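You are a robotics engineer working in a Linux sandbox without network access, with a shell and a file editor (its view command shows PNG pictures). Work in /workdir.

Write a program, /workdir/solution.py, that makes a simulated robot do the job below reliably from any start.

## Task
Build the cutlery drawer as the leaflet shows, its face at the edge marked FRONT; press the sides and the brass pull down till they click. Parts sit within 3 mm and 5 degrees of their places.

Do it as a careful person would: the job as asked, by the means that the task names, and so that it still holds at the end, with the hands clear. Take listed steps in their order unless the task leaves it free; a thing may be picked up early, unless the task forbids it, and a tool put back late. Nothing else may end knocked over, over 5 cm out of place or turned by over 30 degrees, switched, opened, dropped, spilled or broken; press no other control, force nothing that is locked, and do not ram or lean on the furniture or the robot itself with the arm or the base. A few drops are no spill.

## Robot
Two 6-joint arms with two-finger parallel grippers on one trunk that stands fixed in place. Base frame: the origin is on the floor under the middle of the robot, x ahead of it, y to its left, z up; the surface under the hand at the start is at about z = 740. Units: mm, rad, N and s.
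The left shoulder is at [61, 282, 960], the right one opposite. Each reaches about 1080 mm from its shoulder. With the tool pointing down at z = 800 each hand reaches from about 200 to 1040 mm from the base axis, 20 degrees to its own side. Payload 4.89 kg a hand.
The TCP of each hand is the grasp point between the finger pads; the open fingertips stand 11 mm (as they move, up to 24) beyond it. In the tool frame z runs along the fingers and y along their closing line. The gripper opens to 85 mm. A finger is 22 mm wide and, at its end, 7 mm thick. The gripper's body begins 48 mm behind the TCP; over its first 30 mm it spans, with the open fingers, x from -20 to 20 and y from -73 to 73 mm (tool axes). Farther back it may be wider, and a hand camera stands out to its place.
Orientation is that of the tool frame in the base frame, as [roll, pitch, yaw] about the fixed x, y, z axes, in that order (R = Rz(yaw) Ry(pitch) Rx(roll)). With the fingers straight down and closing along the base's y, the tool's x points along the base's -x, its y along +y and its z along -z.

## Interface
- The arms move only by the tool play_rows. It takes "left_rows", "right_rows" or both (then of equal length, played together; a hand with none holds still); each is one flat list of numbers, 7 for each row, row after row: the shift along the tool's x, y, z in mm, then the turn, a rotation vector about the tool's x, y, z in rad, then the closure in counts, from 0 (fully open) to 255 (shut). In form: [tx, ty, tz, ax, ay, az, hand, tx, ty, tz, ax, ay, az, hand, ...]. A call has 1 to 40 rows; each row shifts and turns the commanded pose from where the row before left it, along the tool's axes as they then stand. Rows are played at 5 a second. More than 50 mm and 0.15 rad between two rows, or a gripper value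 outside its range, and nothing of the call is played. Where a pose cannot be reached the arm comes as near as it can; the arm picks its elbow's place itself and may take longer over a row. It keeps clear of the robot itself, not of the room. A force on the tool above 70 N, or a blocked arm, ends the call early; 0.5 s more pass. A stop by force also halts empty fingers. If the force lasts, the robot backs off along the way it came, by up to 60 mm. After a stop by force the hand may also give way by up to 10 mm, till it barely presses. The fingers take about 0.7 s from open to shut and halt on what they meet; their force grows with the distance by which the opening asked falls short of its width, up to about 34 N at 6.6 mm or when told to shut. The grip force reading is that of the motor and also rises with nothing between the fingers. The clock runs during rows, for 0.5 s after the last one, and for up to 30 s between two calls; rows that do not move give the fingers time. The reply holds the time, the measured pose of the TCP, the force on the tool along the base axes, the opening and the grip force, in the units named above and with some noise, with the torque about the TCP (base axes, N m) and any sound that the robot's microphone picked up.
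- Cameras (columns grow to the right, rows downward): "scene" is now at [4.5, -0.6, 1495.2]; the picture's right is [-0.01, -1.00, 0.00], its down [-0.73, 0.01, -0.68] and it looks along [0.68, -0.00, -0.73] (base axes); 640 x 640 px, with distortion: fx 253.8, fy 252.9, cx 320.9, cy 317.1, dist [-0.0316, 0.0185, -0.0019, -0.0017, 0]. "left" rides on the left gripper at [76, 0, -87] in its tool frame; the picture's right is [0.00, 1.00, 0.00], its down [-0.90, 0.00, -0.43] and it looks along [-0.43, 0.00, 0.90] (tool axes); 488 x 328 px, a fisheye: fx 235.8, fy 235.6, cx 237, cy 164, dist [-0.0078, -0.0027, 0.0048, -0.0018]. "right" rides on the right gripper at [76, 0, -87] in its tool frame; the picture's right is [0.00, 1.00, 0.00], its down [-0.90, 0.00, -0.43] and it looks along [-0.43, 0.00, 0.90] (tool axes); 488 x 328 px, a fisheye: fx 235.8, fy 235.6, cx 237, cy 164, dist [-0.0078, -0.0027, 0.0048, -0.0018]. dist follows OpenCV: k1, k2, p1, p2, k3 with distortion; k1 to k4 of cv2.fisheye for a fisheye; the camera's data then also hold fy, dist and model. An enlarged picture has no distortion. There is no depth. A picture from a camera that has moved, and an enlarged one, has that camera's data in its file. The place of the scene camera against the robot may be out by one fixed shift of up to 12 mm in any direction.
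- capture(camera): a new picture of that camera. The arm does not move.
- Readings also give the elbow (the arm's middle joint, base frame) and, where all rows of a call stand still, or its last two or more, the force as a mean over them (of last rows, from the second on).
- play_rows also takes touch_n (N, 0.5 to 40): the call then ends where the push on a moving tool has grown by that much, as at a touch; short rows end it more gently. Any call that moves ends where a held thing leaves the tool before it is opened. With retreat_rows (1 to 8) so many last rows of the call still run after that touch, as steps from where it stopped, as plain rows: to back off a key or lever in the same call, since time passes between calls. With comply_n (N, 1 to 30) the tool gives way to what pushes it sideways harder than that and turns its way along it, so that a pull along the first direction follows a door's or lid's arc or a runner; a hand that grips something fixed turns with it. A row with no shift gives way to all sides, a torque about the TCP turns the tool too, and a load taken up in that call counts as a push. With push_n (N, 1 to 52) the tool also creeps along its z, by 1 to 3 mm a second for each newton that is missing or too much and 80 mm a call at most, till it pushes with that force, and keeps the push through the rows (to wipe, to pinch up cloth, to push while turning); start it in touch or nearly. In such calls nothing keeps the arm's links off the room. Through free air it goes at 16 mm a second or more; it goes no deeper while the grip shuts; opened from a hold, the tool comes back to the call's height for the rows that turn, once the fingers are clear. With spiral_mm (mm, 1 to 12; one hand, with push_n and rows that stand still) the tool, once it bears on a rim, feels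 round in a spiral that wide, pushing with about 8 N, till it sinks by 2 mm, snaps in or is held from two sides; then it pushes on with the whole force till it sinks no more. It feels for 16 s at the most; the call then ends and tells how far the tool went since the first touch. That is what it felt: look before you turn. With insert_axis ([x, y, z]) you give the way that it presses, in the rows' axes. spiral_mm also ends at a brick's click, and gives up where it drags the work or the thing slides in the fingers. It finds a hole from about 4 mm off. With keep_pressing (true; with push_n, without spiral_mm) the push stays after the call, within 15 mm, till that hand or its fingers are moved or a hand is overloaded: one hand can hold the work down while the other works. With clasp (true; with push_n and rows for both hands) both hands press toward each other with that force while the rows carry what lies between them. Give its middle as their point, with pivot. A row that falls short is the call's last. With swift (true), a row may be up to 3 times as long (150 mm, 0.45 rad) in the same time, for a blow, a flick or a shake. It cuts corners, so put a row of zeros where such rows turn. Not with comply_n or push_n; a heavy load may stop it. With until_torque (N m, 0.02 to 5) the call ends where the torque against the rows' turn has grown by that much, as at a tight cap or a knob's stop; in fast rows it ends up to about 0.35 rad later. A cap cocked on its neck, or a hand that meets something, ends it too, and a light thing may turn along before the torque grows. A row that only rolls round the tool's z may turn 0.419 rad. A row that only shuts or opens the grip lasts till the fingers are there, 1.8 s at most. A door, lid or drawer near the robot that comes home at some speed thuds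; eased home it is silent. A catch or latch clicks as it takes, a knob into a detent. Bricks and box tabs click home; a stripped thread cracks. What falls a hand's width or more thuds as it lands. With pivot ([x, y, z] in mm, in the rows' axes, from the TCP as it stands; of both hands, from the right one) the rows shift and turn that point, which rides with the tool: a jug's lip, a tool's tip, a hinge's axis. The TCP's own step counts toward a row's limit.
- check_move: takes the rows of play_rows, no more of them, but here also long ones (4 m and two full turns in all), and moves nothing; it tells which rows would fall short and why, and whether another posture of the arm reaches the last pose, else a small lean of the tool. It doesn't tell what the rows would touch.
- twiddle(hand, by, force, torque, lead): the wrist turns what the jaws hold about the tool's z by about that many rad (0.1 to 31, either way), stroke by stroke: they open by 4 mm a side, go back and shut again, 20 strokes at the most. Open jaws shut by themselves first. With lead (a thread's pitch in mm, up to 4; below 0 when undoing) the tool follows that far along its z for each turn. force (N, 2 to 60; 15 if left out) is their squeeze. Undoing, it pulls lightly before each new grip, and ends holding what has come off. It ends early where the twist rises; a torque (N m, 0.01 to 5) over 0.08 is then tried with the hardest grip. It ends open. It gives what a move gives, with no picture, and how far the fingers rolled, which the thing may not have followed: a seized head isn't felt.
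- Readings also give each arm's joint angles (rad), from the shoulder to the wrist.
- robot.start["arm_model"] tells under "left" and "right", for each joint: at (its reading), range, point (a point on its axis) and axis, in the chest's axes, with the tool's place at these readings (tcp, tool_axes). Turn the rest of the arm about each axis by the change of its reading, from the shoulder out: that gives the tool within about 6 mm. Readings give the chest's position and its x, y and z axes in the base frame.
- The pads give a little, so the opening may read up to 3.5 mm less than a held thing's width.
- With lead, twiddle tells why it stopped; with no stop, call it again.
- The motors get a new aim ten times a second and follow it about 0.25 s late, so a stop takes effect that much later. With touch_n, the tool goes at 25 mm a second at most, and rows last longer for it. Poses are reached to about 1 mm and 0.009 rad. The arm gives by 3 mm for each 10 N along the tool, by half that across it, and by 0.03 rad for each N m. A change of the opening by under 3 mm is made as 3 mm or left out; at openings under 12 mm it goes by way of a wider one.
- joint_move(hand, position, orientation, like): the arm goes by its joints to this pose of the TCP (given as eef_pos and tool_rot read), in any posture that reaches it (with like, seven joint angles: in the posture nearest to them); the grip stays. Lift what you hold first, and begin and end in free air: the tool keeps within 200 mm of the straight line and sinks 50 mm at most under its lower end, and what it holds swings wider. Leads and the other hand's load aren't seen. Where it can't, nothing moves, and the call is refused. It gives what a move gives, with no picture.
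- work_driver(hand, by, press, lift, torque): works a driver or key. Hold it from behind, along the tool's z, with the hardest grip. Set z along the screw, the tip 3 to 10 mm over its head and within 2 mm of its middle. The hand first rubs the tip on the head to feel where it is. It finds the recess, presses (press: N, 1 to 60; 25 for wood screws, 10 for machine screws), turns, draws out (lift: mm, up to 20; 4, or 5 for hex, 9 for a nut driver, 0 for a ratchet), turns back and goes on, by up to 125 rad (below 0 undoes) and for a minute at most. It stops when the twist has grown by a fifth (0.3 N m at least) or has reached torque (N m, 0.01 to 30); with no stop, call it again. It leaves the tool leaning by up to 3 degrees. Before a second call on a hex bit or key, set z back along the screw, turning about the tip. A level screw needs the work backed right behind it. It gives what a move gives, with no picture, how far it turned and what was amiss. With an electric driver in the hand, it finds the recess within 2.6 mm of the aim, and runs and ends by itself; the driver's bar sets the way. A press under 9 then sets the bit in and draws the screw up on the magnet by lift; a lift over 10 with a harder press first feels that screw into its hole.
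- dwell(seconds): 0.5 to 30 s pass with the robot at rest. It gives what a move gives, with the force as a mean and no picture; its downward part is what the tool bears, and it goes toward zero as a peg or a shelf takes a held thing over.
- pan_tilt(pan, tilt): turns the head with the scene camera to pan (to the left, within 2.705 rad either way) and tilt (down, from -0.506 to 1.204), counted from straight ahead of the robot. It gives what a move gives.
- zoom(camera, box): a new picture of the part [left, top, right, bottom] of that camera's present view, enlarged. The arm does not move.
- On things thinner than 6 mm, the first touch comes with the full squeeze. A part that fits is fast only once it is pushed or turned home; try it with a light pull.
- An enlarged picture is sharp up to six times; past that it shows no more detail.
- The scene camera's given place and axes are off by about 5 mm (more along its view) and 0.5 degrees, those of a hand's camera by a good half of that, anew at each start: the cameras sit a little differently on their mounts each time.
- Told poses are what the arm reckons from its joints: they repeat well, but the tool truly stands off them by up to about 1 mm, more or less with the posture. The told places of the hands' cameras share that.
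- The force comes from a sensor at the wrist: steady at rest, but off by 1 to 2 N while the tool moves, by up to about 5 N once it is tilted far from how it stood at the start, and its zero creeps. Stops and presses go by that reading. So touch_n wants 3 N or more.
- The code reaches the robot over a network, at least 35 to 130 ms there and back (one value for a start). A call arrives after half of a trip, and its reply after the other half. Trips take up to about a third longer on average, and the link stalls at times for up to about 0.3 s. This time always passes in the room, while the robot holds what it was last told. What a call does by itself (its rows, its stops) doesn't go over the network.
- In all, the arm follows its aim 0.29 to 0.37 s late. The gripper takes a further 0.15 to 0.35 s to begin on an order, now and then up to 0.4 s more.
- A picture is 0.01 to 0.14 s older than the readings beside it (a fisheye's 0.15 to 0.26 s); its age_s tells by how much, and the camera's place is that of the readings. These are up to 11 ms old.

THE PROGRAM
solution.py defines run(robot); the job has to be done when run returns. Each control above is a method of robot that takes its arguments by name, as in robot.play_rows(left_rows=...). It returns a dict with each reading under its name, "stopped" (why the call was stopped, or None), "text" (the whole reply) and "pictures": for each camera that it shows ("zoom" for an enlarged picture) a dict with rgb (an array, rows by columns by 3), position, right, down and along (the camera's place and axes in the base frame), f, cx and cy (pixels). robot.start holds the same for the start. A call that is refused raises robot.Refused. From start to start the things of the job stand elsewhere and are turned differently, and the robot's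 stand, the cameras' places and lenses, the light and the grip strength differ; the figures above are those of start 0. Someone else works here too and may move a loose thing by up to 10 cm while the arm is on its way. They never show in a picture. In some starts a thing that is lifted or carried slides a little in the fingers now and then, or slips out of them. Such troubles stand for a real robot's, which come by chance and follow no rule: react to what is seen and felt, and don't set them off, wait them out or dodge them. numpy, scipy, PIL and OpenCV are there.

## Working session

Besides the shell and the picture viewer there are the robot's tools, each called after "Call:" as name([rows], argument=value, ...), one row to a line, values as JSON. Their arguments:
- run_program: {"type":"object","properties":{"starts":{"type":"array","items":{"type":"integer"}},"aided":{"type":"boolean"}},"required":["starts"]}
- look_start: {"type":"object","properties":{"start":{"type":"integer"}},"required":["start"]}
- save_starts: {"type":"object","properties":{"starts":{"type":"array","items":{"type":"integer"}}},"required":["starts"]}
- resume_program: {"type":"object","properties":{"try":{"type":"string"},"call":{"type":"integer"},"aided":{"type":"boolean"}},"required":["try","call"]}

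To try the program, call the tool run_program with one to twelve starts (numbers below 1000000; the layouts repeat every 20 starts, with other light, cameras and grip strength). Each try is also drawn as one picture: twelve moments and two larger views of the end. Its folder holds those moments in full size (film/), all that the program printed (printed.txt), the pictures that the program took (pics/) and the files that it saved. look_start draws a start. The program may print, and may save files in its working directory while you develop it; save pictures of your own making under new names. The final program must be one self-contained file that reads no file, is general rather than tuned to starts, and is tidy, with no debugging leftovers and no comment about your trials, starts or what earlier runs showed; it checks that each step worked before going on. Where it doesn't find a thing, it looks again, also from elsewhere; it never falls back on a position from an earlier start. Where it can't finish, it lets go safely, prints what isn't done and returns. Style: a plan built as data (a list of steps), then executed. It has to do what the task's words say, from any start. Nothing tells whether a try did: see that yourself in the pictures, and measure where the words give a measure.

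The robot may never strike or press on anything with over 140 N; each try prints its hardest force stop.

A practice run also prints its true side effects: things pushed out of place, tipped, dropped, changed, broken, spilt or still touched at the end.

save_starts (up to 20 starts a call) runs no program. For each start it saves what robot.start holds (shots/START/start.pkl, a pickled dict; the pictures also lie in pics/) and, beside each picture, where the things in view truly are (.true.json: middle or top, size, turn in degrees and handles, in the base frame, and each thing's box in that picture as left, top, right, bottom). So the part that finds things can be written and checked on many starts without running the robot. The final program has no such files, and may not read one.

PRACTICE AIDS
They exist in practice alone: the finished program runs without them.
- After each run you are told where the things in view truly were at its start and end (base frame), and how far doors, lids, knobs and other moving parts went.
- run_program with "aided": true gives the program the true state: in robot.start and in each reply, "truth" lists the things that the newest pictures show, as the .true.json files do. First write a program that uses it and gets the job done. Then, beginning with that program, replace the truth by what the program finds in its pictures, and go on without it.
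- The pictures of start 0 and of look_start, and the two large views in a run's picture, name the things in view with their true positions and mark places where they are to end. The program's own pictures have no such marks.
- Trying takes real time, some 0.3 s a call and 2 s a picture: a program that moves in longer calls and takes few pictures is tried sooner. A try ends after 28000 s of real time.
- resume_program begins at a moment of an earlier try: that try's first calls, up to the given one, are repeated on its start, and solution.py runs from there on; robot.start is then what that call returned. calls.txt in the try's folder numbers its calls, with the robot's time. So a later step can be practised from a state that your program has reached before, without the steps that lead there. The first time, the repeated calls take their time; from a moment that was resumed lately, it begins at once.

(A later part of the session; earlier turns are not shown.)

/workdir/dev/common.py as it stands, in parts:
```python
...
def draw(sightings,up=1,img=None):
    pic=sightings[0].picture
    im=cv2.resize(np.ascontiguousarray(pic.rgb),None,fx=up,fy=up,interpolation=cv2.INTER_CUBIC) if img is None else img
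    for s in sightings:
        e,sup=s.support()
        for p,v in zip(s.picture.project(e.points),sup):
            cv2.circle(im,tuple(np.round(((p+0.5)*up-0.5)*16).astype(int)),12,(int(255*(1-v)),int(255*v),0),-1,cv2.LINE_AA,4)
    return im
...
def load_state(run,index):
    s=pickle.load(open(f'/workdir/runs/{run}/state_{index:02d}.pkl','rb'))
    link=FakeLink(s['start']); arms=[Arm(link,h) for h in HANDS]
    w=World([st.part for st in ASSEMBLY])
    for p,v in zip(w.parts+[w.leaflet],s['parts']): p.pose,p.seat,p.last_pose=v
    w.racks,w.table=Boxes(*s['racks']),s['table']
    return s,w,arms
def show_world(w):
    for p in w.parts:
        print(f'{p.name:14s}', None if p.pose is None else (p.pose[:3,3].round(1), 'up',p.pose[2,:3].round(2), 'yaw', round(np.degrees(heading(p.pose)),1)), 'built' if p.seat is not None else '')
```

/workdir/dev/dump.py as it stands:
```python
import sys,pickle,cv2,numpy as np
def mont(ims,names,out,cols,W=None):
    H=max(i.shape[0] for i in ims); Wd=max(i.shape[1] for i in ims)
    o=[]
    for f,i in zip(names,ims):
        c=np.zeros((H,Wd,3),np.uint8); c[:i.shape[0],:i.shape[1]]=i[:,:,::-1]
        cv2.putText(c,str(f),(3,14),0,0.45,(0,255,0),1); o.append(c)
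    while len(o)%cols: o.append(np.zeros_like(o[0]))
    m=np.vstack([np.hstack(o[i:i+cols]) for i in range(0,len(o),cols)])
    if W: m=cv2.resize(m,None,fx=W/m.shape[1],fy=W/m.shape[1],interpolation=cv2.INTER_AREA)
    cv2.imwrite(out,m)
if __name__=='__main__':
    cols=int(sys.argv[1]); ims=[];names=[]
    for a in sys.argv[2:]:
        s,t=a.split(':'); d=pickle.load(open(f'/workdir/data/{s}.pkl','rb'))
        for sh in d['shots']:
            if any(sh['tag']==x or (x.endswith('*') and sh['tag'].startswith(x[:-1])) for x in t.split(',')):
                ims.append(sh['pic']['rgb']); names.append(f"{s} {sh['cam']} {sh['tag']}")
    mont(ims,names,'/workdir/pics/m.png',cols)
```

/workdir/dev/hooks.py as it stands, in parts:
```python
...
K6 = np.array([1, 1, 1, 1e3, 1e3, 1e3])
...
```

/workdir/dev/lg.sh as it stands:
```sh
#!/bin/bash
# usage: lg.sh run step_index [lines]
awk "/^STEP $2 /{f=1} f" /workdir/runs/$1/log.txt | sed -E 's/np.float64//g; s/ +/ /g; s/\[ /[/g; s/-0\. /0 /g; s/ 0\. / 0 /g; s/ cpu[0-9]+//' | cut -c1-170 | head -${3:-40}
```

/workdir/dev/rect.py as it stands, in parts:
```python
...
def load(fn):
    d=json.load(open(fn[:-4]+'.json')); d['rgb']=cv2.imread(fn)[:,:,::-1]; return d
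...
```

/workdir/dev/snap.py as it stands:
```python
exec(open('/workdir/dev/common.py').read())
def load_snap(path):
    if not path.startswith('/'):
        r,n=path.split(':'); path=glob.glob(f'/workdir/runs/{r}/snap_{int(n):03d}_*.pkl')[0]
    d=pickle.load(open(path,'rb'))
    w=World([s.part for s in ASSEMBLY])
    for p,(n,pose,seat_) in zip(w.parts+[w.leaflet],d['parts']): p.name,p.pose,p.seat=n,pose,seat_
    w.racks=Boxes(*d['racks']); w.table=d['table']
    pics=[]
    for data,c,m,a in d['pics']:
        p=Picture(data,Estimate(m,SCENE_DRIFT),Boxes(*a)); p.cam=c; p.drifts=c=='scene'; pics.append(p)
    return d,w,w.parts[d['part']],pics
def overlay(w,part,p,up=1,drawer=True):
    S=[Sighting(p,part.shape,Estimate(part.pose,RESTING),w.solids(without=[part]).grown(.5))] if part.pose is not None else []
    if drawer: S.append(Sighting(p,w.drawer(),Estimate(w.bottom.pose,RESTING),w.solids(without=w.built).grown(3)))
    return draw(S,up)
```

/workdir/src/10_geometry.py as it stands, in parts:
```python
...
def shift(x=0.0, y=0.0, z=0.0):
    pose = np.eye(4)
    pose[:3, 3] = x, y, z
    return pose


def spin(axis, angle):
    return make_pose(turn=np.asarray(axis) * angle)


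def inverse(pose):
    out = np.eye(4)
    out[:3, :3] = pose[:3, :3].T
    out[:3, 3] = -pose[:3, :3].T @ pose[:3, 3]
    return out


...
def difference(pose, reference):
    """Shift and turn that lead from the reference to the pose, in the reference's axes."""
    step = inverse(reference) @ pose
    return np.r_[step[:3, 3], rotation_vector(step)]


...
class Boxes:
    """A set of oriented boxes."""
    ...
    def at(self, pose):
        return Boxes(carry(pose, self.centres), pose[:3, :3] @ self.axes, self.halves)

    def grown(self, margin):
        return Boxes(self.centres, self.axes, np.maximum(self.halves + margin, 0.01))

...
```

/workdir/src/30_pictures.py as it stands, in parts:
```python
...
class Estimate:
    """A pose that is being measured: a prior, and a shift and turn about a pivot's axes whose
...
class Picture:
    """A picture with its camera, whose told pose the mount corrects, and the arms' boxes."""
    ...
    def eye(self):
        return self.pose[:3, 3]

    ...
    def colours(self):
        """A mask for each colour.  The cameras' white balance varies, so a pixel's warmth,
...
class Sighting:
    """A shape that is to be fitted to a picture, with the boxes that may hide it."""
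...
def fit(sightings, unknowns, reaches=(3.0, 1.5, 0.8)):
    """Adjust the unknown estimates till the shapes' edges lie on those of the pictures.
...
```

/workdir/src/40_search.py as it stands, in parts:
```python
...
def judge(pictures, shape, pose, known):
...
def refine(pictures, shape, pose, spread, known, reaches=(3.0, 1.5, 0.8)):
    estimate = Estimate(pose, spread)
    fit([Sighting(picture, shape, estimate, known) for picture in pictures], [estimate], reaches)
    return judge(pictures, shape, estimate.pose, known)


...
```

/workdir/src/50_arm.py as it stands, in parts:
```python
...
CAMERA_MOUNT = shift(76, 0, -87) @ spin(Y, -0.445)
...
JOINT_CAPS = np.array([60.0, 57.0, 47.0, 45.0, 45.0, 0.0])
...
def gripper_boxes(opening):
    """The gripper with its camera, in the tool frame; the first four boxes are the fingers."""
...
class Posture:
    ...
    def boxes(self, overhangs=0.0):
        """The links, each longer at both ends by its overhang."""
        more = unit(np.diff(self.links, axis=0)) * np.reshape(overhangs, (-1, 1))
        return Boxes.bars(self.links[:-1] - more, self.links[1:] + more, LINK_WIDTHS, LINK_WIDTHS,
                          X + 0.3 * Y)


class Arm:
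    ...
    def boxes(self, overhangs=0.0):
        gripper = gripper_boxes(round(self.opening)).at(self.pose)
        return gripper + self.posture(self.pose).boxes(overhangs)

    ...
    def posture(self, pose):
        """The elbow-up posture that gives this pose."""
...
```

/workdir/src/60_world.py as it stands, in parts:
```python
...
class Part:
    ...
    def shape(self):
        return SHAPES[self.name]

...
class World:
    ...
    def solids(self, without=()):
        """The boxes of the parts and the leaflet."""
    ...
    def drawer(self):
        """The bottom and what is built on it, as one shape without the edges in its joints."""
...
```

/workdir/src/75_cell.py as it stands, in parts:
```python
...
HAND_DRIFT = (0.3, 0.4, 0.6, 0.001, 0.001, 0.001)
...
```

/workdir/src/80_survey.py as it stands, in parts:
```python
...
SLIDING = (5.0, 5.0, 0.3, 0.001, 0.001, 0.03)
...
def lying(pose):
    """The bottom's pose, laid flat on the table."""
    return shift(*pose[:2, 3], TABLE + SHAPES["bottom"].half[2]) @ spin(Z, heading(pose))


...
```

View /workdir/pics/v.png

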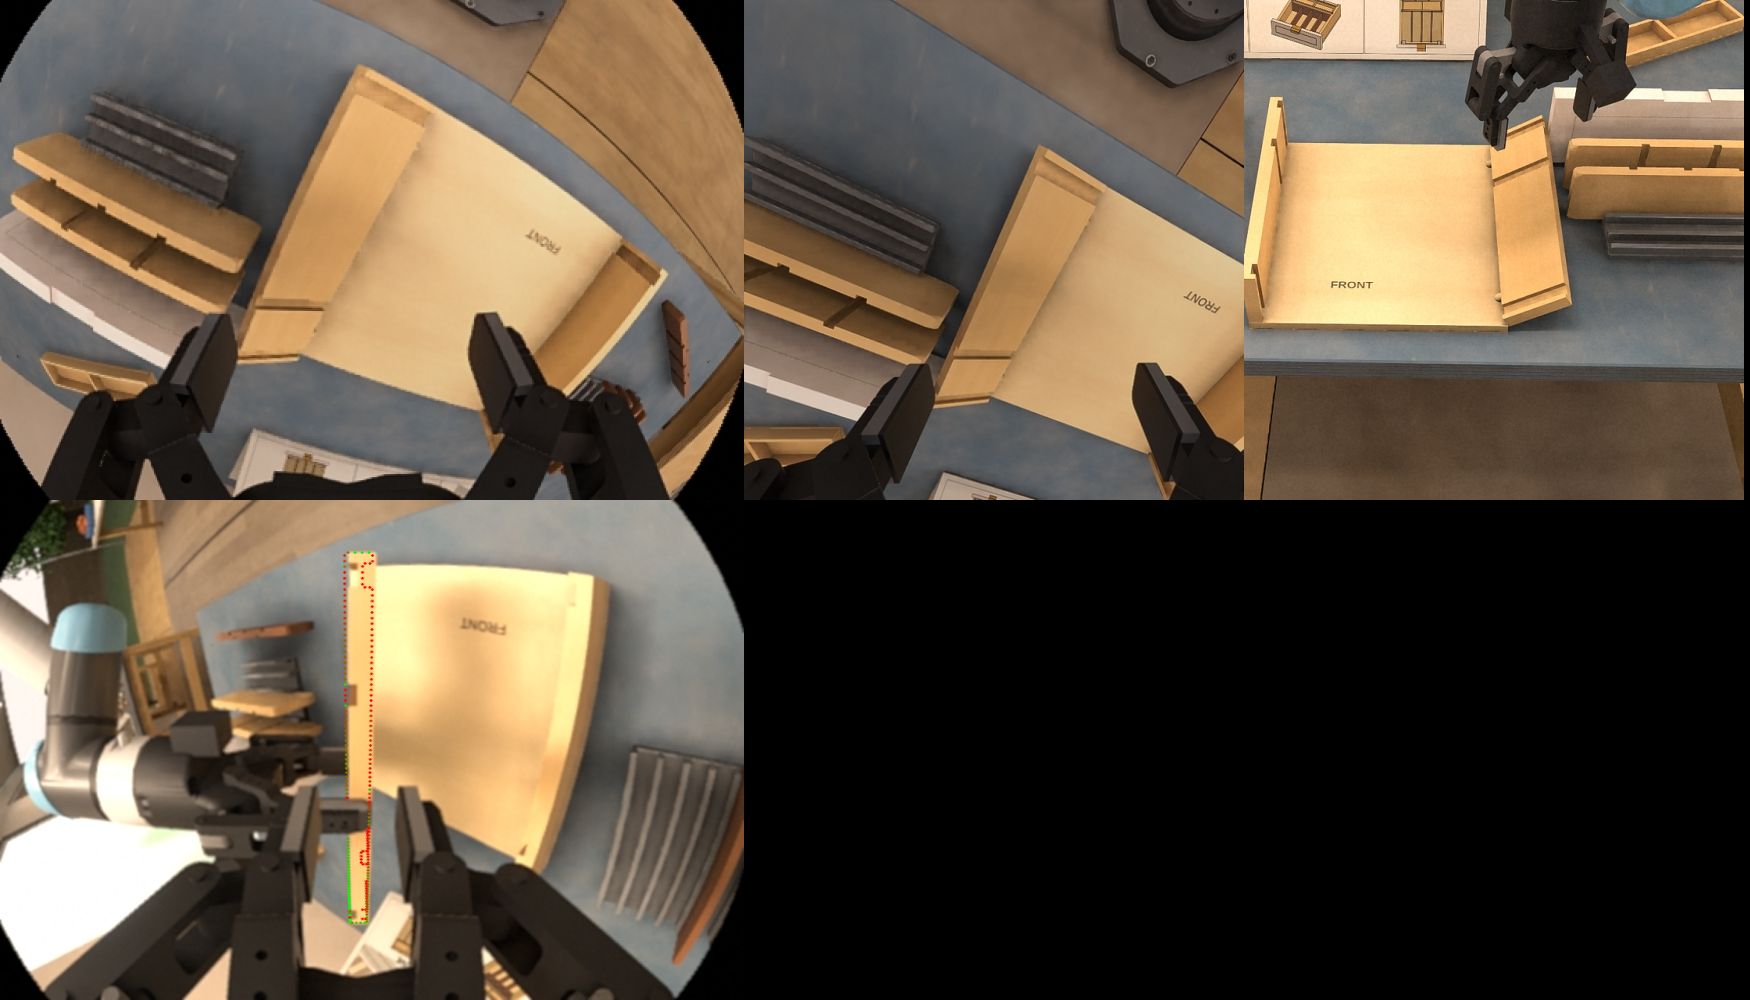

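```bash
cd /workdir && bash dev/lg.sh 022_start133 13 42; echo; bash dev/lg.sh 022_start131 12 24; bash dev/lg.sh 022_start131 16 24
```

```text
STEP 13 #587 pull
[971s #587] build_in pull
[971s #587] park pull 
[971s #587] pick pull
 scores ((0.44), (0.44))
SETBACK the pull stands otherwise than it seemed
[991s #594] get_clear
[991s #594] build_in pull
[991s #594] park pull 
[991s #594] drag pull 
[1028s #600] get_clear
[1031s #602] find pull
[1031s #602] look_for pull 
 found [((0.16), -72), ((0.66), 142), ((0.68), 153)]
 at [836.65 462.41 747.74] up [0. 0.01 1. ] err None
 found [((0.17), -139), ((0.67), 303), ((0.56), 199)]
 at [836.37 462.31 748.08] up [0 0 1.] err None
[1043s #612] park pull 
[1043s #612] drag pull 
[1084s #618] get_clear
[1087s #620] find pull
[1087s #620] look_for pull 
 found [((0.62), 128), ((0.68), 155), ((0.47), 63)]
 at [882.85 462.47 748.11] up [0 0 1.] err None
 found [((0.64), 272), ((0.71), 330), ((0.43), 87)]
 at [882.86 462.25 748.14] up [0 0 1.] err None
[1099s #629] park pull 
[1099s #629] drag pull 
[1138s #635] get_clear
[1141s #637] find pull
[1141s #637] look_for pull 
 found [((0.41), 34), ((0.67), 150), ((0.48), 65)]
 at [928.31 462.69 748.39] up [0. 0 1.] err None
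 found [((0.49), 136), ((0.71), 329), ((0.55), 192)]
 at [928.63 462.56 748.3 ] up [0. 0 1.] err None
[1152s #646] park pull 
[1152s #646] drag pull 
[1194s #652] get_clear
[1197s #654] find pull
[1197s #654] look_for pull 
 found [((0.31), -10), ((0.66), 145), ((0.65), 139)]
 at [928.87 507.68 748.27] up [0. 0 1.] err None

STEP 12 #378 face
[585s #378] build_in face
[585s #378] pick face
 scores ((0.82), (0.82))
 confirm [2.3 -1. 0 0 0 -0.1] err None
 scores ((0.73), (0.78))
 confirm [-0.7 -0.7 0 0 0 0.9] err None
transfer right 2.861265551741006
[606s #390] insert right face 
 drawer 0.29
SETBACK the drawer isn't where it was
[611s #394] get_clear
[613s #395] build_in face
SETBACK the right hand has no clear way
[613s #395] get_clear
[613s #395] build_in face
SETBACK the right hand has no clear way
[613s #395] get_clear
[613s #395] build_in face
SETBACK the right hand has no clear way
[613s #395] get_clear
[613s #395] build_in face
SETBACK the right hand has no clear way
[613s #395] get_clear
STEP 16 #395 
[613s #395] park face 
[613s #395] pick face
[613s #395] set_down right 
 part 0.75 [-3.4 0 -0.1 -0.5 -1.2 0.2] err None
[645s #403] get_clear
end 654 406 cpu 77.044542124
```

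```bash
cd /workdir && export OMP_NUM_THREADS=1 OPENBLAS_NUM_THREADS=1 && sed -n 60,100p dev/common.py; sed -n 388,397p runs/022_start131/calls.txt; ls runs/022_start131/pics | grep '^39'; python3 - <<'E'
import cv2,numpy as np,glob
fs=sorted(glob.glob('/workdir/runs/022_start131/pics/39[0-4]*.png'))
ims=[cv2.imread(f) for f in fs]; ims=[cv2.resize(i,None,fx=600/i.shape[0],fy=600/i.shape[0]) for i in ims]
cv2.imwrite('/workdir/pics/v.png',np.hstack(ims))
E
```

```text
    for n,P,t in true_parts(d['truth']):
        p=[p for p in w.parts if p.name==n and p.pose is None][0]; p.pose=P
    X0,Y0=[p.pose[:2,3]-(0,220) for p in w.parts if p.name=='right side'][0]
    w.leaflet.pose=shift(X0+192,Y0+55,TABLE+6)@spin(Z,-np.pi/2)@spin(X,-0.62)@shift(z=152.5)
    import os
    if os.path.exists('/workdir/data/leaf.pkl'): w.leaflet.pose=pickle.load(open('/workdir/data/leaf.pkl','rb'))[s]
    w.racks=Boxes.spans((X0-66,X0+66,Y0+205,Y0+431,740,762),(X0-150,X0+24,Y0-366,Y0-234,740,762))
    w.table=np.array([[X0-275,Y0-650],[X0+450,Y0+650]])
    return d,arms,w
def load_state(run,index):
    s=pickle.load(open(f'/workdir/runs/{run}/state_{index:02d}.pkl','rb'))
    link=FakeLink(s['start']); arms=[Arm(link,h) for h in HANDS]
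    w=World([st.part for st in ASSEMBLY])
    for p,v in zip(w.parts+[w.leaflet],s['parts']): p.pose,p.seat,p.last_pose=v
    w.racks,w.table=Boxes(*s['racks']),s['table']
    return s,w,arms
def show_world(w):
    for p in w.parts:
        print(f'{p.name:14s}', None if p.pose is None else (p.pose[:3,3].round(1), 'up',p.pose[2,:3].round(2), 'yaw', round(np.degrees(heading(p.pose)),1)), 'built' if p.seat is not None else '')
388 602.5 s play_rows
389 604.0 s play_rows
390 606.1 s play_rows
391 609.5 s play_rows
392 610.6 s play_rows
393 610.7 s capture
394 610.7 s zoom
395 612.6 s play_rows
396 638.4 s play_rows
397 639.5 s play_rows
390_left.json
390_left.png
391_zoom.json
391_zoom.png
399_left.json
399_left.png
```

View /workdir/pics/v.png

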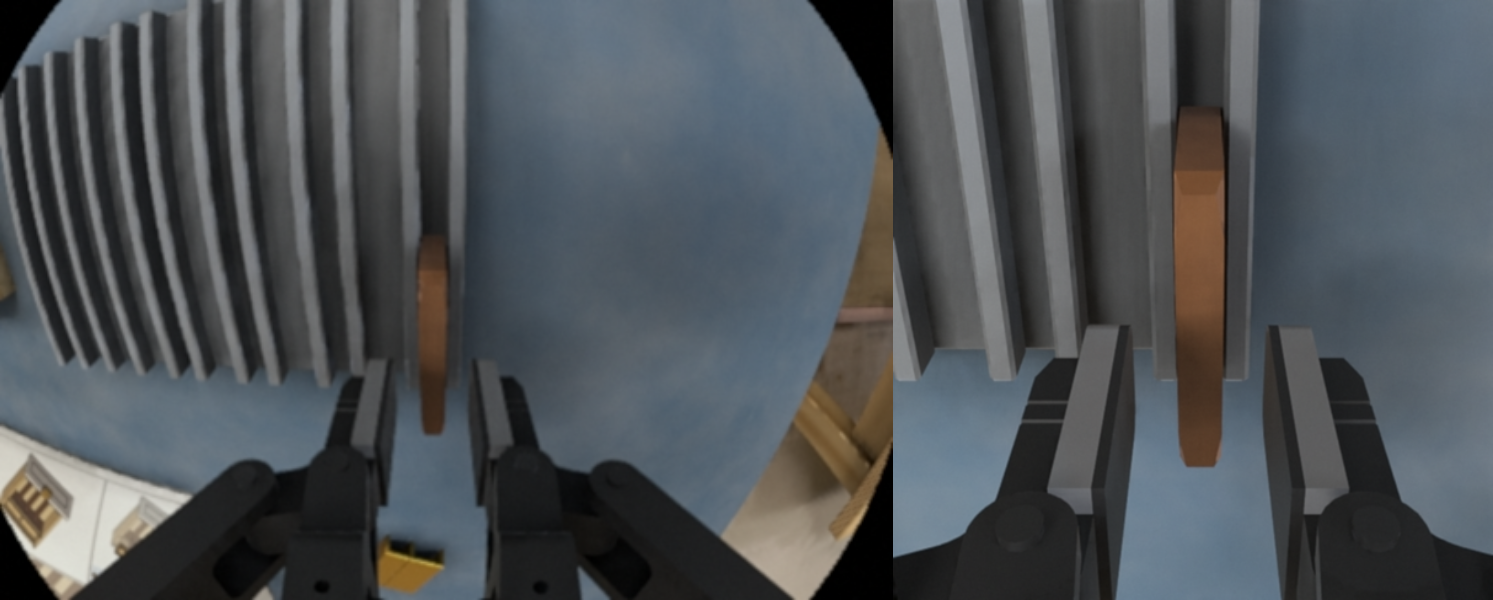

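```bash
cd /workdir && ls runs/022_start131/pics | grep png | tail -9; python3 - <<'E'
import cv2,numpy as np,glob
fs=sorted(glob.glob('/workdir/runs/022_start131/pics/*.png'))[-4:-2]
ims=[cv2.imread(f) for f in fs]; ims=[cv2.resize(i,None,fx=600/i.shape[0],fy=600/i.shape[0]) for i in ims]
cv2.imwrite('/workdir/pics/v.png',np.hstack(ims))
E
```

```text
419_left.png
420_zoom.png
421_zoom.png
426_right.png
429_right.png
436_right.png
437_zoom.png
442_right.png
443_zoom.png
```

View /workdir/pics/v.png

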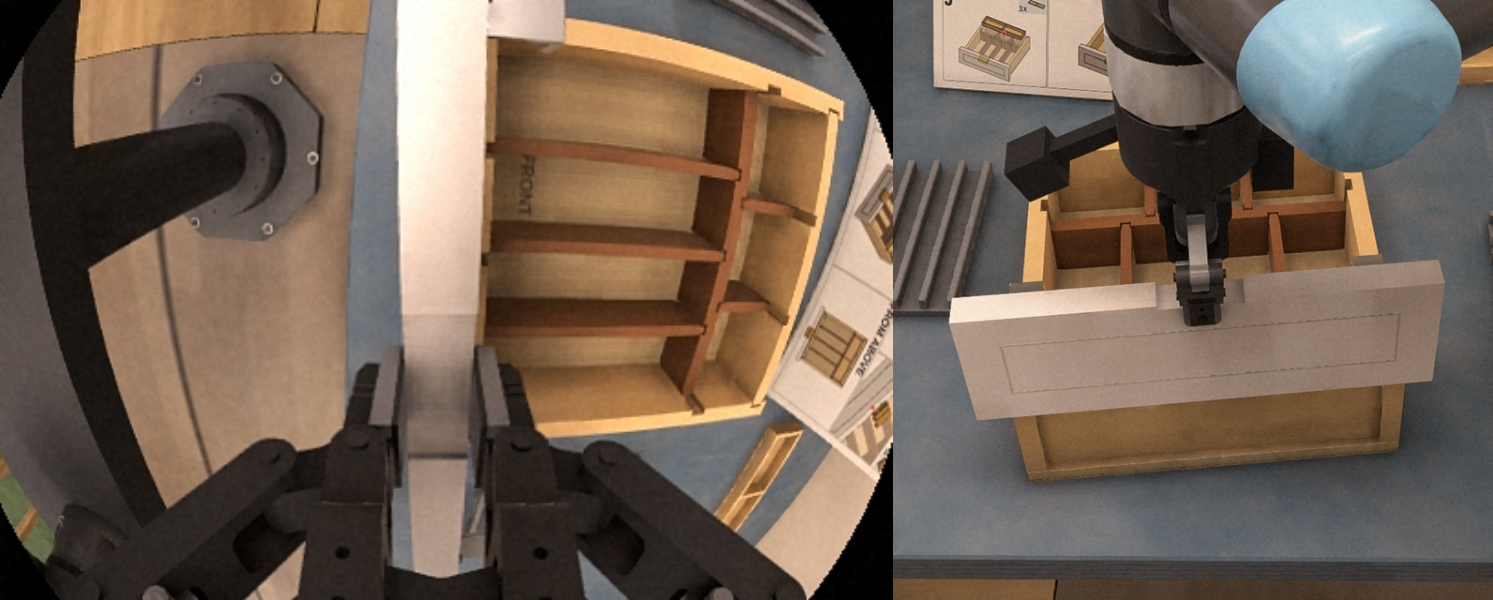

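```bash
cd /workdir && export OMP_NUM_THREADS=1 OPENBLAS_NUM_THREADS=1 && bash dev/lg.sh 022_start131 11 22; cat runs/022_start131/pics/436_right.json | head -c 900; echo; cat > dev/t_131.py <<'E'
exec(open('/workdir/dev/snap.py').read())
import json
s,w,arms=load_state('022_start131',16); show_world(w)
def pic(name,cam):
    j=json.load(open(f'/workdir/runs/022_start131/pics/{name}.json')); j['rgb']=cv2.imread(f'/workdir/runs/022_start131/pics/{name}.png')[...,::-1].copy()
    return j
j=pic('436_right','right'); print({k:v for k,v in j.items() if k!='rgb'})
E
python3 dev/t_131.py
```

```text
STEP 11 #344 short divider
[539s #344] build_in short divider
[539s #344] pick short divider
 scores ((0.75), (0.75))
 confirm [-1.5 0.4 0 0. 0 -5.2] err None
 scores ((0.78), (0.74))
 confirm [0.2 -0.1 0 0. 0 -1.6] err None
transfer left 1.2490098155590283
[552s #354] insert left short divider 
 drawer 0.67
 part 0.61 [-1.2 0 0.5 0 16.6 0 ] err None drawer [-0.3 -0.2 -0.6] err None
 drawer 0.70
 part 0.53 [0.1 0 0.2 0 0 0. ] err None drawer [0.4 0.2 1.1] err None
 reach [0.2 0.4 0 -0.4 -0.3 -1.2]
 rim 68 force [-1.3 0.7 0.1] [-0.12, -0.08, 0.02] None
 reach [0.2 0 -0.4 -0.6 1.7 -2.2]
 rim 45 force [-1.3 0.1 0.2] [-0.02, -0.12, 0.04] None
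 short 1.0 (0, 0)
[584s #374] secure short divider short divider
[584s #374] inspect short divider 
 drawer 0.72
 part 0.56 [0.4 -0.2 0.3 0.9 2.1 -3.5] err None drawer [0. 0.2 0.4] err None
{"position": [481.9, 128.1, 1036.6], "right": [0.9943, 0.106, 0.0067], "down": [0.0927, -0.8972, 0.4318], "along": [0.0518, -0.4287, -0.9019], "f": 235.8, "cx": 237.0, "cy": 164.0, "fy": 235.6, "dist": [-0.0078, -0.0027, 0.0048, -0.0018], "model": "fisheye", "age_s": 0.2}
bottom         (array([637.5,  67.1, 746. ]), 'up', array([0., 0., 1.]), 'yaw', np.float64(-84.2)) built
left side      (array([625.1, 189.4, 786. ]), 'up', array([0., 0., 1.]), 'yaw', np.float64(5.8)) built
right side     (array([650. , -55.3, 786. ]), 'up', array([0., 0., 1.]), 'yaw', np.float64(5.8)) built
inner front    (array([515.2,  54.6, 786. ]), 'up', array([0., 0., 1.]), 'yaw', np.float64(-84.2)) built
back           (array([759.9,  79.6, 786. ]), 'up', array([0., 0., 1.]), 'yaw', np.float64(-84.2)) built
cross divider  (array([695.2,  73. , 774.5]), 'up', array([0., 0., 1.]), 'yaw', np.float64(-84.2)) built
long divider   (array([599.3, 121.5, 774.5]), 'up', array([0., 0., 1.]), 'yaw', np.float64(5.8)) built
long divider   (array([605.2,  63.8, 774.5]), 'up', array([0., 0., 1.]), 'yaw', np.float64(5.8)) built
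long divider   (array([611.1,   6.1, 774.5]), 'up', array([0., 0., 1.]), 'yaw', np.float64(5.8)) built
short divider  (array([723.6, 114.8, 774.5]), 'up', array([0., 0., 1.]), 'yaw', np.float64(5.8)) built
short divider  (array([731.5,  37.8, 774.5]), 'up', array([0., 0., 1.]), 'yaw', np.float64(5.8)) built
face           (array([490.9,  51.8, 900.4]), 'up', array([0.  , 0.01, 1.  ]), 'yaw', np.float64(-83.9)) 
pull           (array([968.8, 449.7, 748. ]), 'up', array([-0., -0.,  1.]), 'yaw', np.float64(-27.1)) 
till           (array([ 961.4, -243.7,  751. ]), 'up', array([0., 0., 1.]), 'yaw', np.float64(93.8)) 
{'position': [481.9, 128.1, 1036.6], 'right': [0.9943, 0.106, 0.0067], 'down': [0.0927, -0.8972, 0.4318], 'along': [0.0518, -0.4287, -0.9019], 'f': 235.8, 'cx': 237.0, 'cy': 164.0, 'fy': 235.6, 'dist': [-0.0078, -0.0027, 0.0048, -0.0018], 'model': 'fisheye', 'age_s': 0.2}
```

```bash
cd /workdir && export OMP_NUM_THREADS=1 OPENBLAS_NUM_THREADS=1 && cat > dev/t_131.py <<'E'
exec(open('/workdir/dev/snap.py').read())
import json
s,w,arms=load_state('022_start131',16)
def pic(name,cam,tool):
    j=json.load(open(f'/workdir/runs/022_start131/pics/{name}.json')); j['rgb']=cv2.imread(f'/workdir/runs/022_start131/pics/{name}.png')[...,::-1].copy()
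    return Picture(j,Estimate(s['mounts'][cam],HAND_DRIFT),gripper_boxes(19).at(tool)+arms[1].posture(tool).boxes(JOINT_CAPS))
tool=s['aims'][1]; print(tool.round(2))
face=w.parts[10]
h=pic('436_right','right',tool)
tool2=tool.copy(); tool2[2,3]=1036.6-87; face.pose=shift(z=tool2[2,3]-tool[2,3])@face.pose
P=[pic('436_right','right',tool2),pic('437_zoom','scene',tool2)]
shape,known=w.drawer(),w.solids(without=w.built).grown(3)
for name,pose in (('before',lying(w.bottom.pose)),('fit',refine(P,shape,lying(w.bottom.pose),SLIDING,known,(5.0,2.5,1.2,0.8)).pose)):
    print(name,pose[:3,3],[round(judge(q,shape,pose,known).score,2) for q in (P,P[:1],P[1:])])
ims=[overlay(w,face,p,700/p.size[1]) for p in P]
cv2.imwrite('/workdir/pics/v.png',np.hstack(ims)[...,::-1])
print([p.colours['pine'].mean() for p in P],[p.grain for p in P])
E
python3 dev/t_131.py
```

```text
[[ -0.11   0.99   0.01 490.5 ]
 [  0.99   0.11  -0.    52.7 ]
 [ -0.     0.01  -1.   958.4 ]
 [  0.     0.     0.     1.  ]]
before [637.54  67.07 746.  ] [np.float64(0.24), np.float64(0.15), np.float64(0.41)]
fit [636.73  66.71 745.94] [np.float64(0.29), np.float64(0.19), np.float64(0.45)]
[np.float64(0.21180277888844462), np.float64(0.01600341796875)] [np.float32(0.009814895), np.float32(0.007733181)]
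```

View /workdir/pics/v.png

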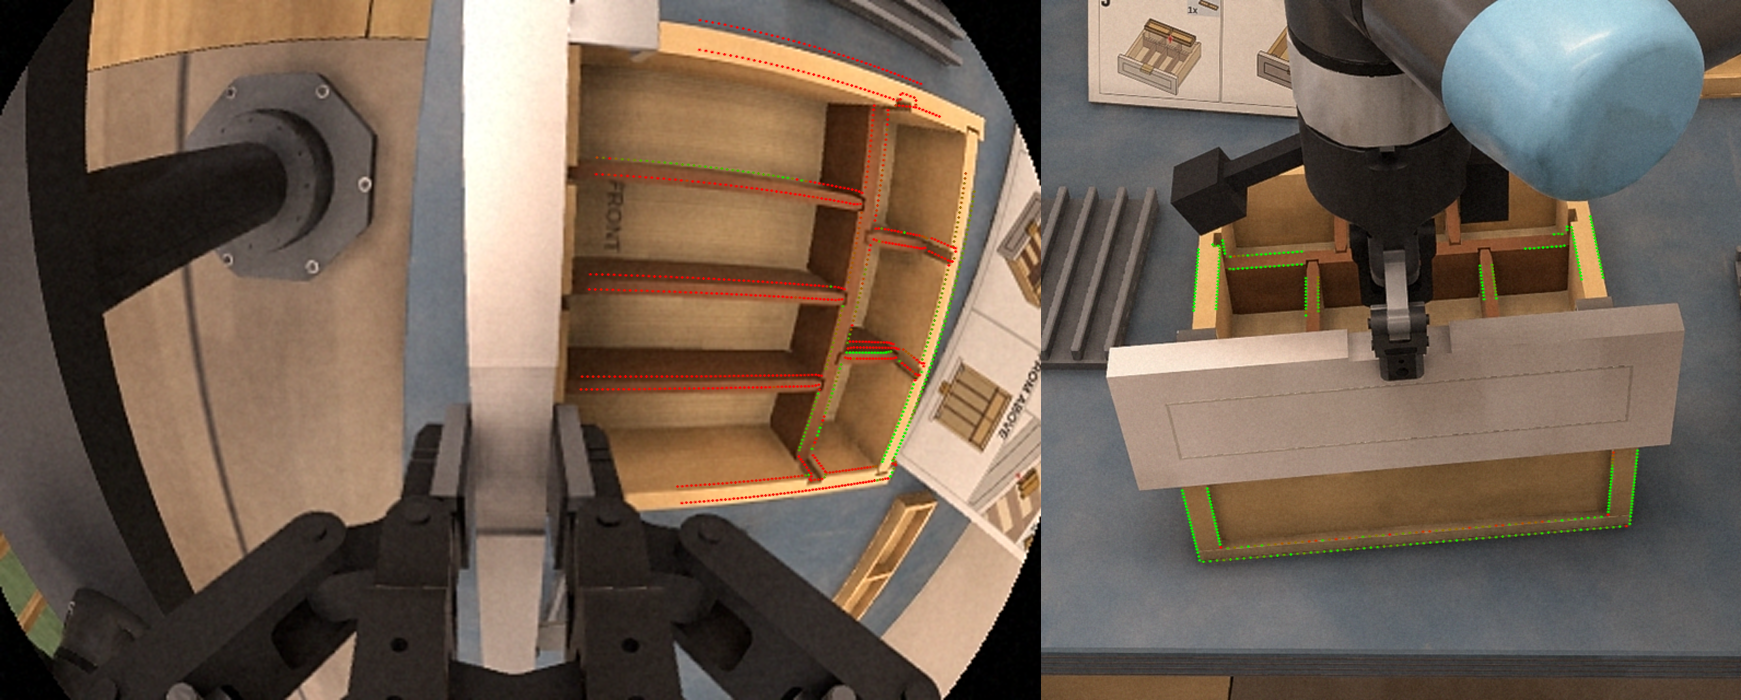

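```bash
cd /workdir && export OMP_NUM_THREADS=1 OPENBLAS_NUM_THREADS=1 && cat >> dev/t_131.py <<'E'
print('mount',(difference(s['mounts']['right'],np.eye(4))*K6).round(1))
m=Estimate(s['mounts']['right'],(8,8,8,.03,.03,.03)); P[0].mount=m
fit([Sighting(P[0],shape,Estimate(lying(w.bottom.pose),SLIDING),known)],[m],(12,8,5,3,1.5,.8))
print('change',(m.change*K6).round(1),judge(P[:1],shape,lying(w.bottom.pose),known).score)
print('in base', (P[0].pose[:3,3]-(P[0].told@s['mounts']['right'])[:3,3]).round(1), (P[0].told[:3,:3]@m.change[3:]*1e3).round(1))
for f in sorted(glob.glob('/workdir/runs/022_start131/snap_*measure.pkl')):
    d,w2,part,pics=load_snap(f); p=pics[0]
    if p.cam!='right' or np.linalg.norm(part.pose[:2,3]-w2.bottom.pose[:2,3])>200: continue
    m=Estimate(s['mounts']['right'],(8,8,8,.03,.03,.03)); p.mount=m
    sh,kn=w2.drawer(),w2.solids(without=w2.built).grown(3)
    fit([Sighting(p,sh,Estimate(lying(w2.bottom.pose),SLIDING),kn)],[m],(8,5,3,1.5,.8))
    print(f[-15:],part.name,(m.change*K6).round(1),round(judge([p],sh,lying(w2.bottom.pose),kn).score,2))
E
python3 dev/t_131.py | tail -16
```

```text
[[ -0.11   0.99   0.01 490.5 ]
 [  0.99   0.11  -0.    52.7 ]
 [ -0.     0.01  -1.   958.4 ]
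 [  0.     0.     0.     1.  ]]
before [637.54  67.07 746.  ] [np.float64(0.24), np.float64(0.15), np.float64(0.41)]
fit [636.73  66.71 745.94] [np.float64(0.29), np.float64(0.19), np.float64(0.45)]
[np.float64(0.21180277888844462), np.float64(0.01600341796875)] [np.float32(0.009814895), np.float32(0.007733181)]
mount [-1.7 -1.6  1.9 -6.1 -1.4 -5.9]
change [ 3.7  0.1 -2.3 10.1 -5.9 -2.8] 0.6415362512675744
in base [3.6 1.3 2.2] [9.3 7.6 0. ]
174_measure.pkl back [ 1.7  1.3 -2.  11.7 -2.1  0.7] 0.88
177_measure.pkl back [ 2.3  1.3 -1.6 11.2 -3.2  0.6] 0.87
187_measure.pkl back [ 1.6  1.1 -2.  11.  -3.8 -0.4] 0.86
200_measure.pkl cross divider [ 2.   0.9 -1.9 11.2 -2.6 -1.1] 0.88
204_measure.pkl cross divider [ 1.9  0.4 -1.8 10.8 -3.1 -1. ] 0.88
214_measure.pkl cross divider [ 2.1  1.1 -2.  11.7 -3.2 -0.7] 0.9
```

```bash
cd /workdir && export OMP_NUM_THREADS=1 OPENBLAS_NUM_THREADS=1 && cat > dev/t_cal.py <<'E'
exec(open('/workdir/dev/snap.py').read())
import json,os
def raw(f):
    j=json.load(open(f[:-4]+'.json')); j['rgb']=cv2.imread(f)[...,::-1].copy(); return j
def tool_of(j):
    T=np.eye(4); T[:3]=np.column_stack([j[k] for k in ("right","down","along","position")])
    C=CAMERA_MOUNT@spin(Z,np.pi/2)
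    return T@inverse(C)
def cal_pics(run):
    fs=[f for f in sorted(glob.glob(f'/workdir/runs/{run}/pics/*.png')) if 'zoom' not in f and '000_' not in f][:6]
    return [(os.path.basename(f)[4:-4],raw(f)) for f in fs]
if __name__=='__main__':
  for run in sys.argv[1:]:
    s,w,arms=load_state(run,1); ims=[]
    print(run,{k:(difference(m,np.eye(4))*K6).round(1) for k,m in s['mounts'].items() if k!='scene'})
    for cam,j in cal_pics(run):
        m=Estimate(s['mounts'][cam],(8,8,8,.03,.03,.03)); p=Picture(j,m,gripper_boxes(85).at(tool_of(j)))
        S=Sighting(p,w.bottom.shape,Estimate(w.bottom.pose,SLIDING),w.solids(without=[w.bottom]).grown(3))
        ims.append(draw([Sighting(p,w.bottom.shape,Estimate(w.bottom.pose,SLIDING),Boxes())],1.3))
        sd=fit([S],[m],(3,1.5,.8,.8))
        print('  ',cam,(m.change*K6).round(1),'sd',(sd[0]*K6).round(1),round(judge([p],w.bottom.shape,w.bottom.pose,S.blockers).score,2))
    cv2.imwrite('/workdir/pics/v.png',np.vstack([np.hstack(ims[:3]),np.hstack(ims[3:])])[...,::-1])
E
python3 dev/t_cal.py 022_start{136,137,133,131}
```

```text
022_start136 {'left': array([-0.1,  1.3,  4.6,  1.4,  3.1, -3.4]), 'right': array([-2.6,  1.5, -1.7, -0.5,  1.5,  4. ])}
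   left [-1.3  1.4  0.2  3.   2.7  1.8] sd [1.2 1.5 0.4 4.1 3.1 1.7] 0.89
   left [0.1 0.4 0.1 1.5 0.9 1.2] sd [1.  1.1 0.2 3.1 3.  1.7] 0.91
   left [-0.1 -0.5 -0.  -1.3 -0.5 -1.3] sd [1.3 0.7 0.2 2.2 3.9 2.1] 0.93
   right [ 1.4  1.4  0.6  3.2 -2.3 -1.4] sd [1.  1.5 0.3 4.1 2.7 1.5] 0.77
   right [-0.3  2.5  0.4  5.1 -0.4 -1.1] sd [1.4 0.9 0.2 2.8 4.2 2.3] 0.92
   right [ 0.  -0.3 -0.3  0.2 -0.6  1. ] sd [0.9 0.9 0.2 2.8 3.  1.5] 0.82
022_start137 {'left': array([ 0.5,  0.6, 13. ,  0.8,  2.2, -1.4]), 'right': array([ 3.1,  3.6, -4.1, -1.7,  1.8,  3.5])}
   left [-1.7 -0.2  0.4  0.5  4.6  2.4] sd [0.9 1.4 0.3 3.8 2.5 1.5] 0.9
   left [-0.5 -0.2 -0.1 -1.5  1.3  0.4] sd [1.1 1.  0.2 3.  3.3 1.9] 0.92
   left [-0.3 -0.5 -0.  -1.6  1.7 -0.1] sd [1.  0.8 0.2 2.5 3.2 1.6] 0.92
   right [ 0.5  0.6  0.3  1.8 -1.   0.1] sd [1.  1.6 0.4 4.1 2.7 1.5] 0.89
   right [-0.6  0.3 -0.5  1.6  0.3  0.4] sd [1.5 1.  0.3 3.  4.4 2.2] 0.91
   right [-0.2 -0.1 -0.2 -1.5  0.7  1.3] sd [0.9 0.9 0.2 2.8 2.9 1.5] 0.92
022_start133 {'left': array([ 1.3,  0.1,  4.6,  0.9, -1.1, -2.3]), 'right': array([-2.1,  3.1, -0.3,  0.9, -0.8, -1.7])}
   left [-0.6 -0.1  0.3 -0.4  1.1  0.7] sd [1.  1.5 0.3 3.9 2.7 1.5] 0.82
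   left [ 0.6 -0.8 -0.4 -2.3 -1.4 -0.4] sd [1.3 0.8 0.2 2.5 3.8 2.2] 0.93
   left [-0.   0.2  0.2  0.5  0.3 -0.9] sd [0.9 0.9 0.2 2.8 2.8 1.5] 0.87
   right [ 1.8 -0.   0.1  1.  -3.8 -2. ] sd [1.1 1.5 0.4 4.  2.9 1.6] 0.8
   right [-0.3 -0.6  0.1 -1.9  0.7  0.3] sd [1.3 1.  0.3 3.  3.7 2. ] 0.9
   right [ 1.4 -1.4 -0.4 -5.7 -5.1 -1. ] sd [1.  0.7 0.2 2.2 3.3 1.6] 0.89
022_start131 {'left': array([ 0.8, -2.4,  7.1,  3.7, -1.5,  1.7]), 'right': array([-1.7, -1.6,  1.9, -6.1, -1.4, -5.9])}
   left [-0.2  0.3  0.5  0.9  0.8  1.6] sd [1.  1.4 0.3 3.8 2.7 1.5] 0.9
   left [ 1.1 -0.4 -0.1 -2.  -3.3 -0.5] sd [1.1 1.  0.2 2.9 3.1 1.7] 0.92
   left [-0.1 -1.  -0.1 -2.2 -0.2 -0.9] sd [1.  0.7 0.2 2.2 3.2 1.7] 0.93
   right [ 0.6  3.3 -0.3  8.5 -1.2 -2. ] sd [0.9 1.5 0.3 3.9 2.6 1.5] 0.9
   right [-1.2  2.4 -1.4  7.8 -1.1 -1.7] sd [1.3 1.  0.2 2.9 3.7 2. ] 0.92
   right [ 1.7  2.3 -1.3  9.   0.   0.5] sd [1.  0.8 0.2 2.6 3.1 1.6] 0.93
```

View /workdir/pics/v.png

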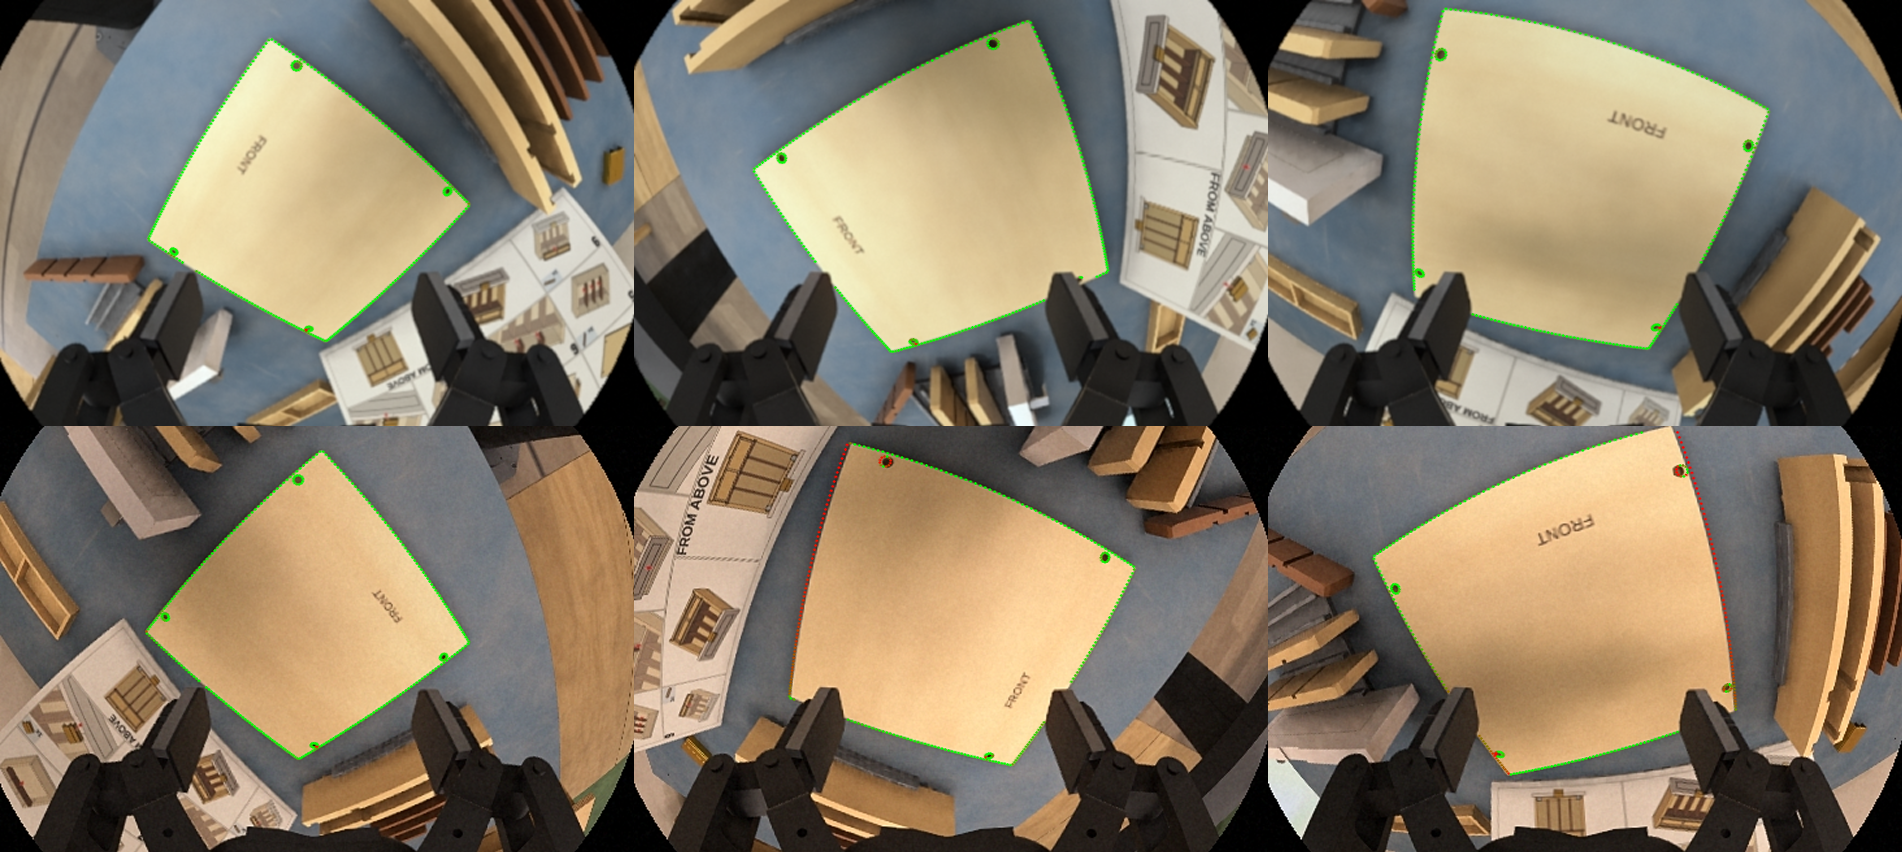

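```bash
cd /workdir && bash dev/lg.sh 022_start133 3 84 | grep -v 'confirm\|get_clear\|build_in' | cut -c1-130; bash dev/lg.sh 022_start135 16 10
```

```text
STEP 3 #157 right side
[231s #157] park right side 
[231s #157] hand_over right side 
[231s #157] pick right side
 scores ((0.87), (0.87))
 scores ((0.88), (0.86))
 part 0.85 [-0.3 0 0.5 -0.1 -0.1 -0.2] err None
 scores ((0.63), (0.63))
 scores ((0.75), (0.81))
[278s #183] pick right side
transfer right 0.2876344044991927
[278s #183] insert right right side 
 call 184 play_rows | stopped in row 12 (right hand): the held thing left the tool; the commanded pose is now th | heard 
SETBACK the right side slipped out of the right hand
[283s #185] find right side
[283s #185] look_for right side 
 found [((0.11), -142), None, None]
 at [768.74 84.32 794.97] up [0.01 0.02 1. ] err None
 found [((0.09), -309), ((0.18), -211), ((0.53), 422)]
 at [734.18 103.13 769.9 ] up [-0.02 1. 0.07] err None
 found [((0.07), -468), ((0.17), -335), ((0.56), 710)]
 at [734.63 103.15 769.45] up [-0.02 1. 0.07] err None
 found [((0.08), -652), None, ((0.69), 973)]
 at [739.58 104.66 767.22] up [0. -1. 0.07] err None
[347s #206] park right side 
[347s #206] hand_over right side 
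[347s #206] pick right side
 scores ((0.83), (0.83))
 scores ((0.84), (0.79))
 part 0.61 [-1.6 4.2 0 0 0.1 3.9] err None
 scores ((0.64), (0.64))
 scores ((0.79), (0.82))
SETBACK the right side stands otherwise than it seemed
[401s #224] park right side 
[401s #224] hand_over right side 
[401s #224] pick right side
 part 0.55 [-2.7 0.3 0 -0.1 0 5.2] err None
 scores ((0.64), (0.64))
 scores ((0.72), (0.76))
[426s #239] pick right side
transfer right 0.7432480999181214
[426s #239] insert right right side 
 call 241 play_rows | stopped in row 7 (right hand): the held thing left the tool; the commanded pose is now the | heard 
SETBACK the right side slipped out of the right hand
[437s #241] find right side
[437s #241] look_for right side 
 found [((0.1), -148), None, ((0.89), 364)]
 at [785.18 122.86 756.2 ] up [0.03 -0.98 -0.17] err None
[447s #246] park right side 
[447s #246] hand_over right side 
[447s #246] pick right side
 scores ((0.87), (0.87))
 scores ((0.89), (0.86))
 part 0.54 [-0.7 -3.9 0 0 -0.1 -55.3] err None
 scores ((0.22), (0.22))
SETBACK the right side isn't where it was
[482s #262] park right side 
[482s #262] hand_over right side 
[482s #262] pick right side
 part 0.55 [0.9 1.3 0 0 0.2 22.1] err None
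 scores ((0.27), (0.27))
SETBACK the right side isn't where it was
STEP 16 #171 
[312s #171] park right side 
[312s #171] pick right side
[312s #171] set_down right 
 call 172 play_rows | stopped in row 9 (right hand): the held thing left the tool; the commanded pose is now the | heard 
SETBACK the right side slipped out of the right hand
[315s #172] get_clear
[315s #172] get_clear
end 325 175 cpu 81.877185908
```

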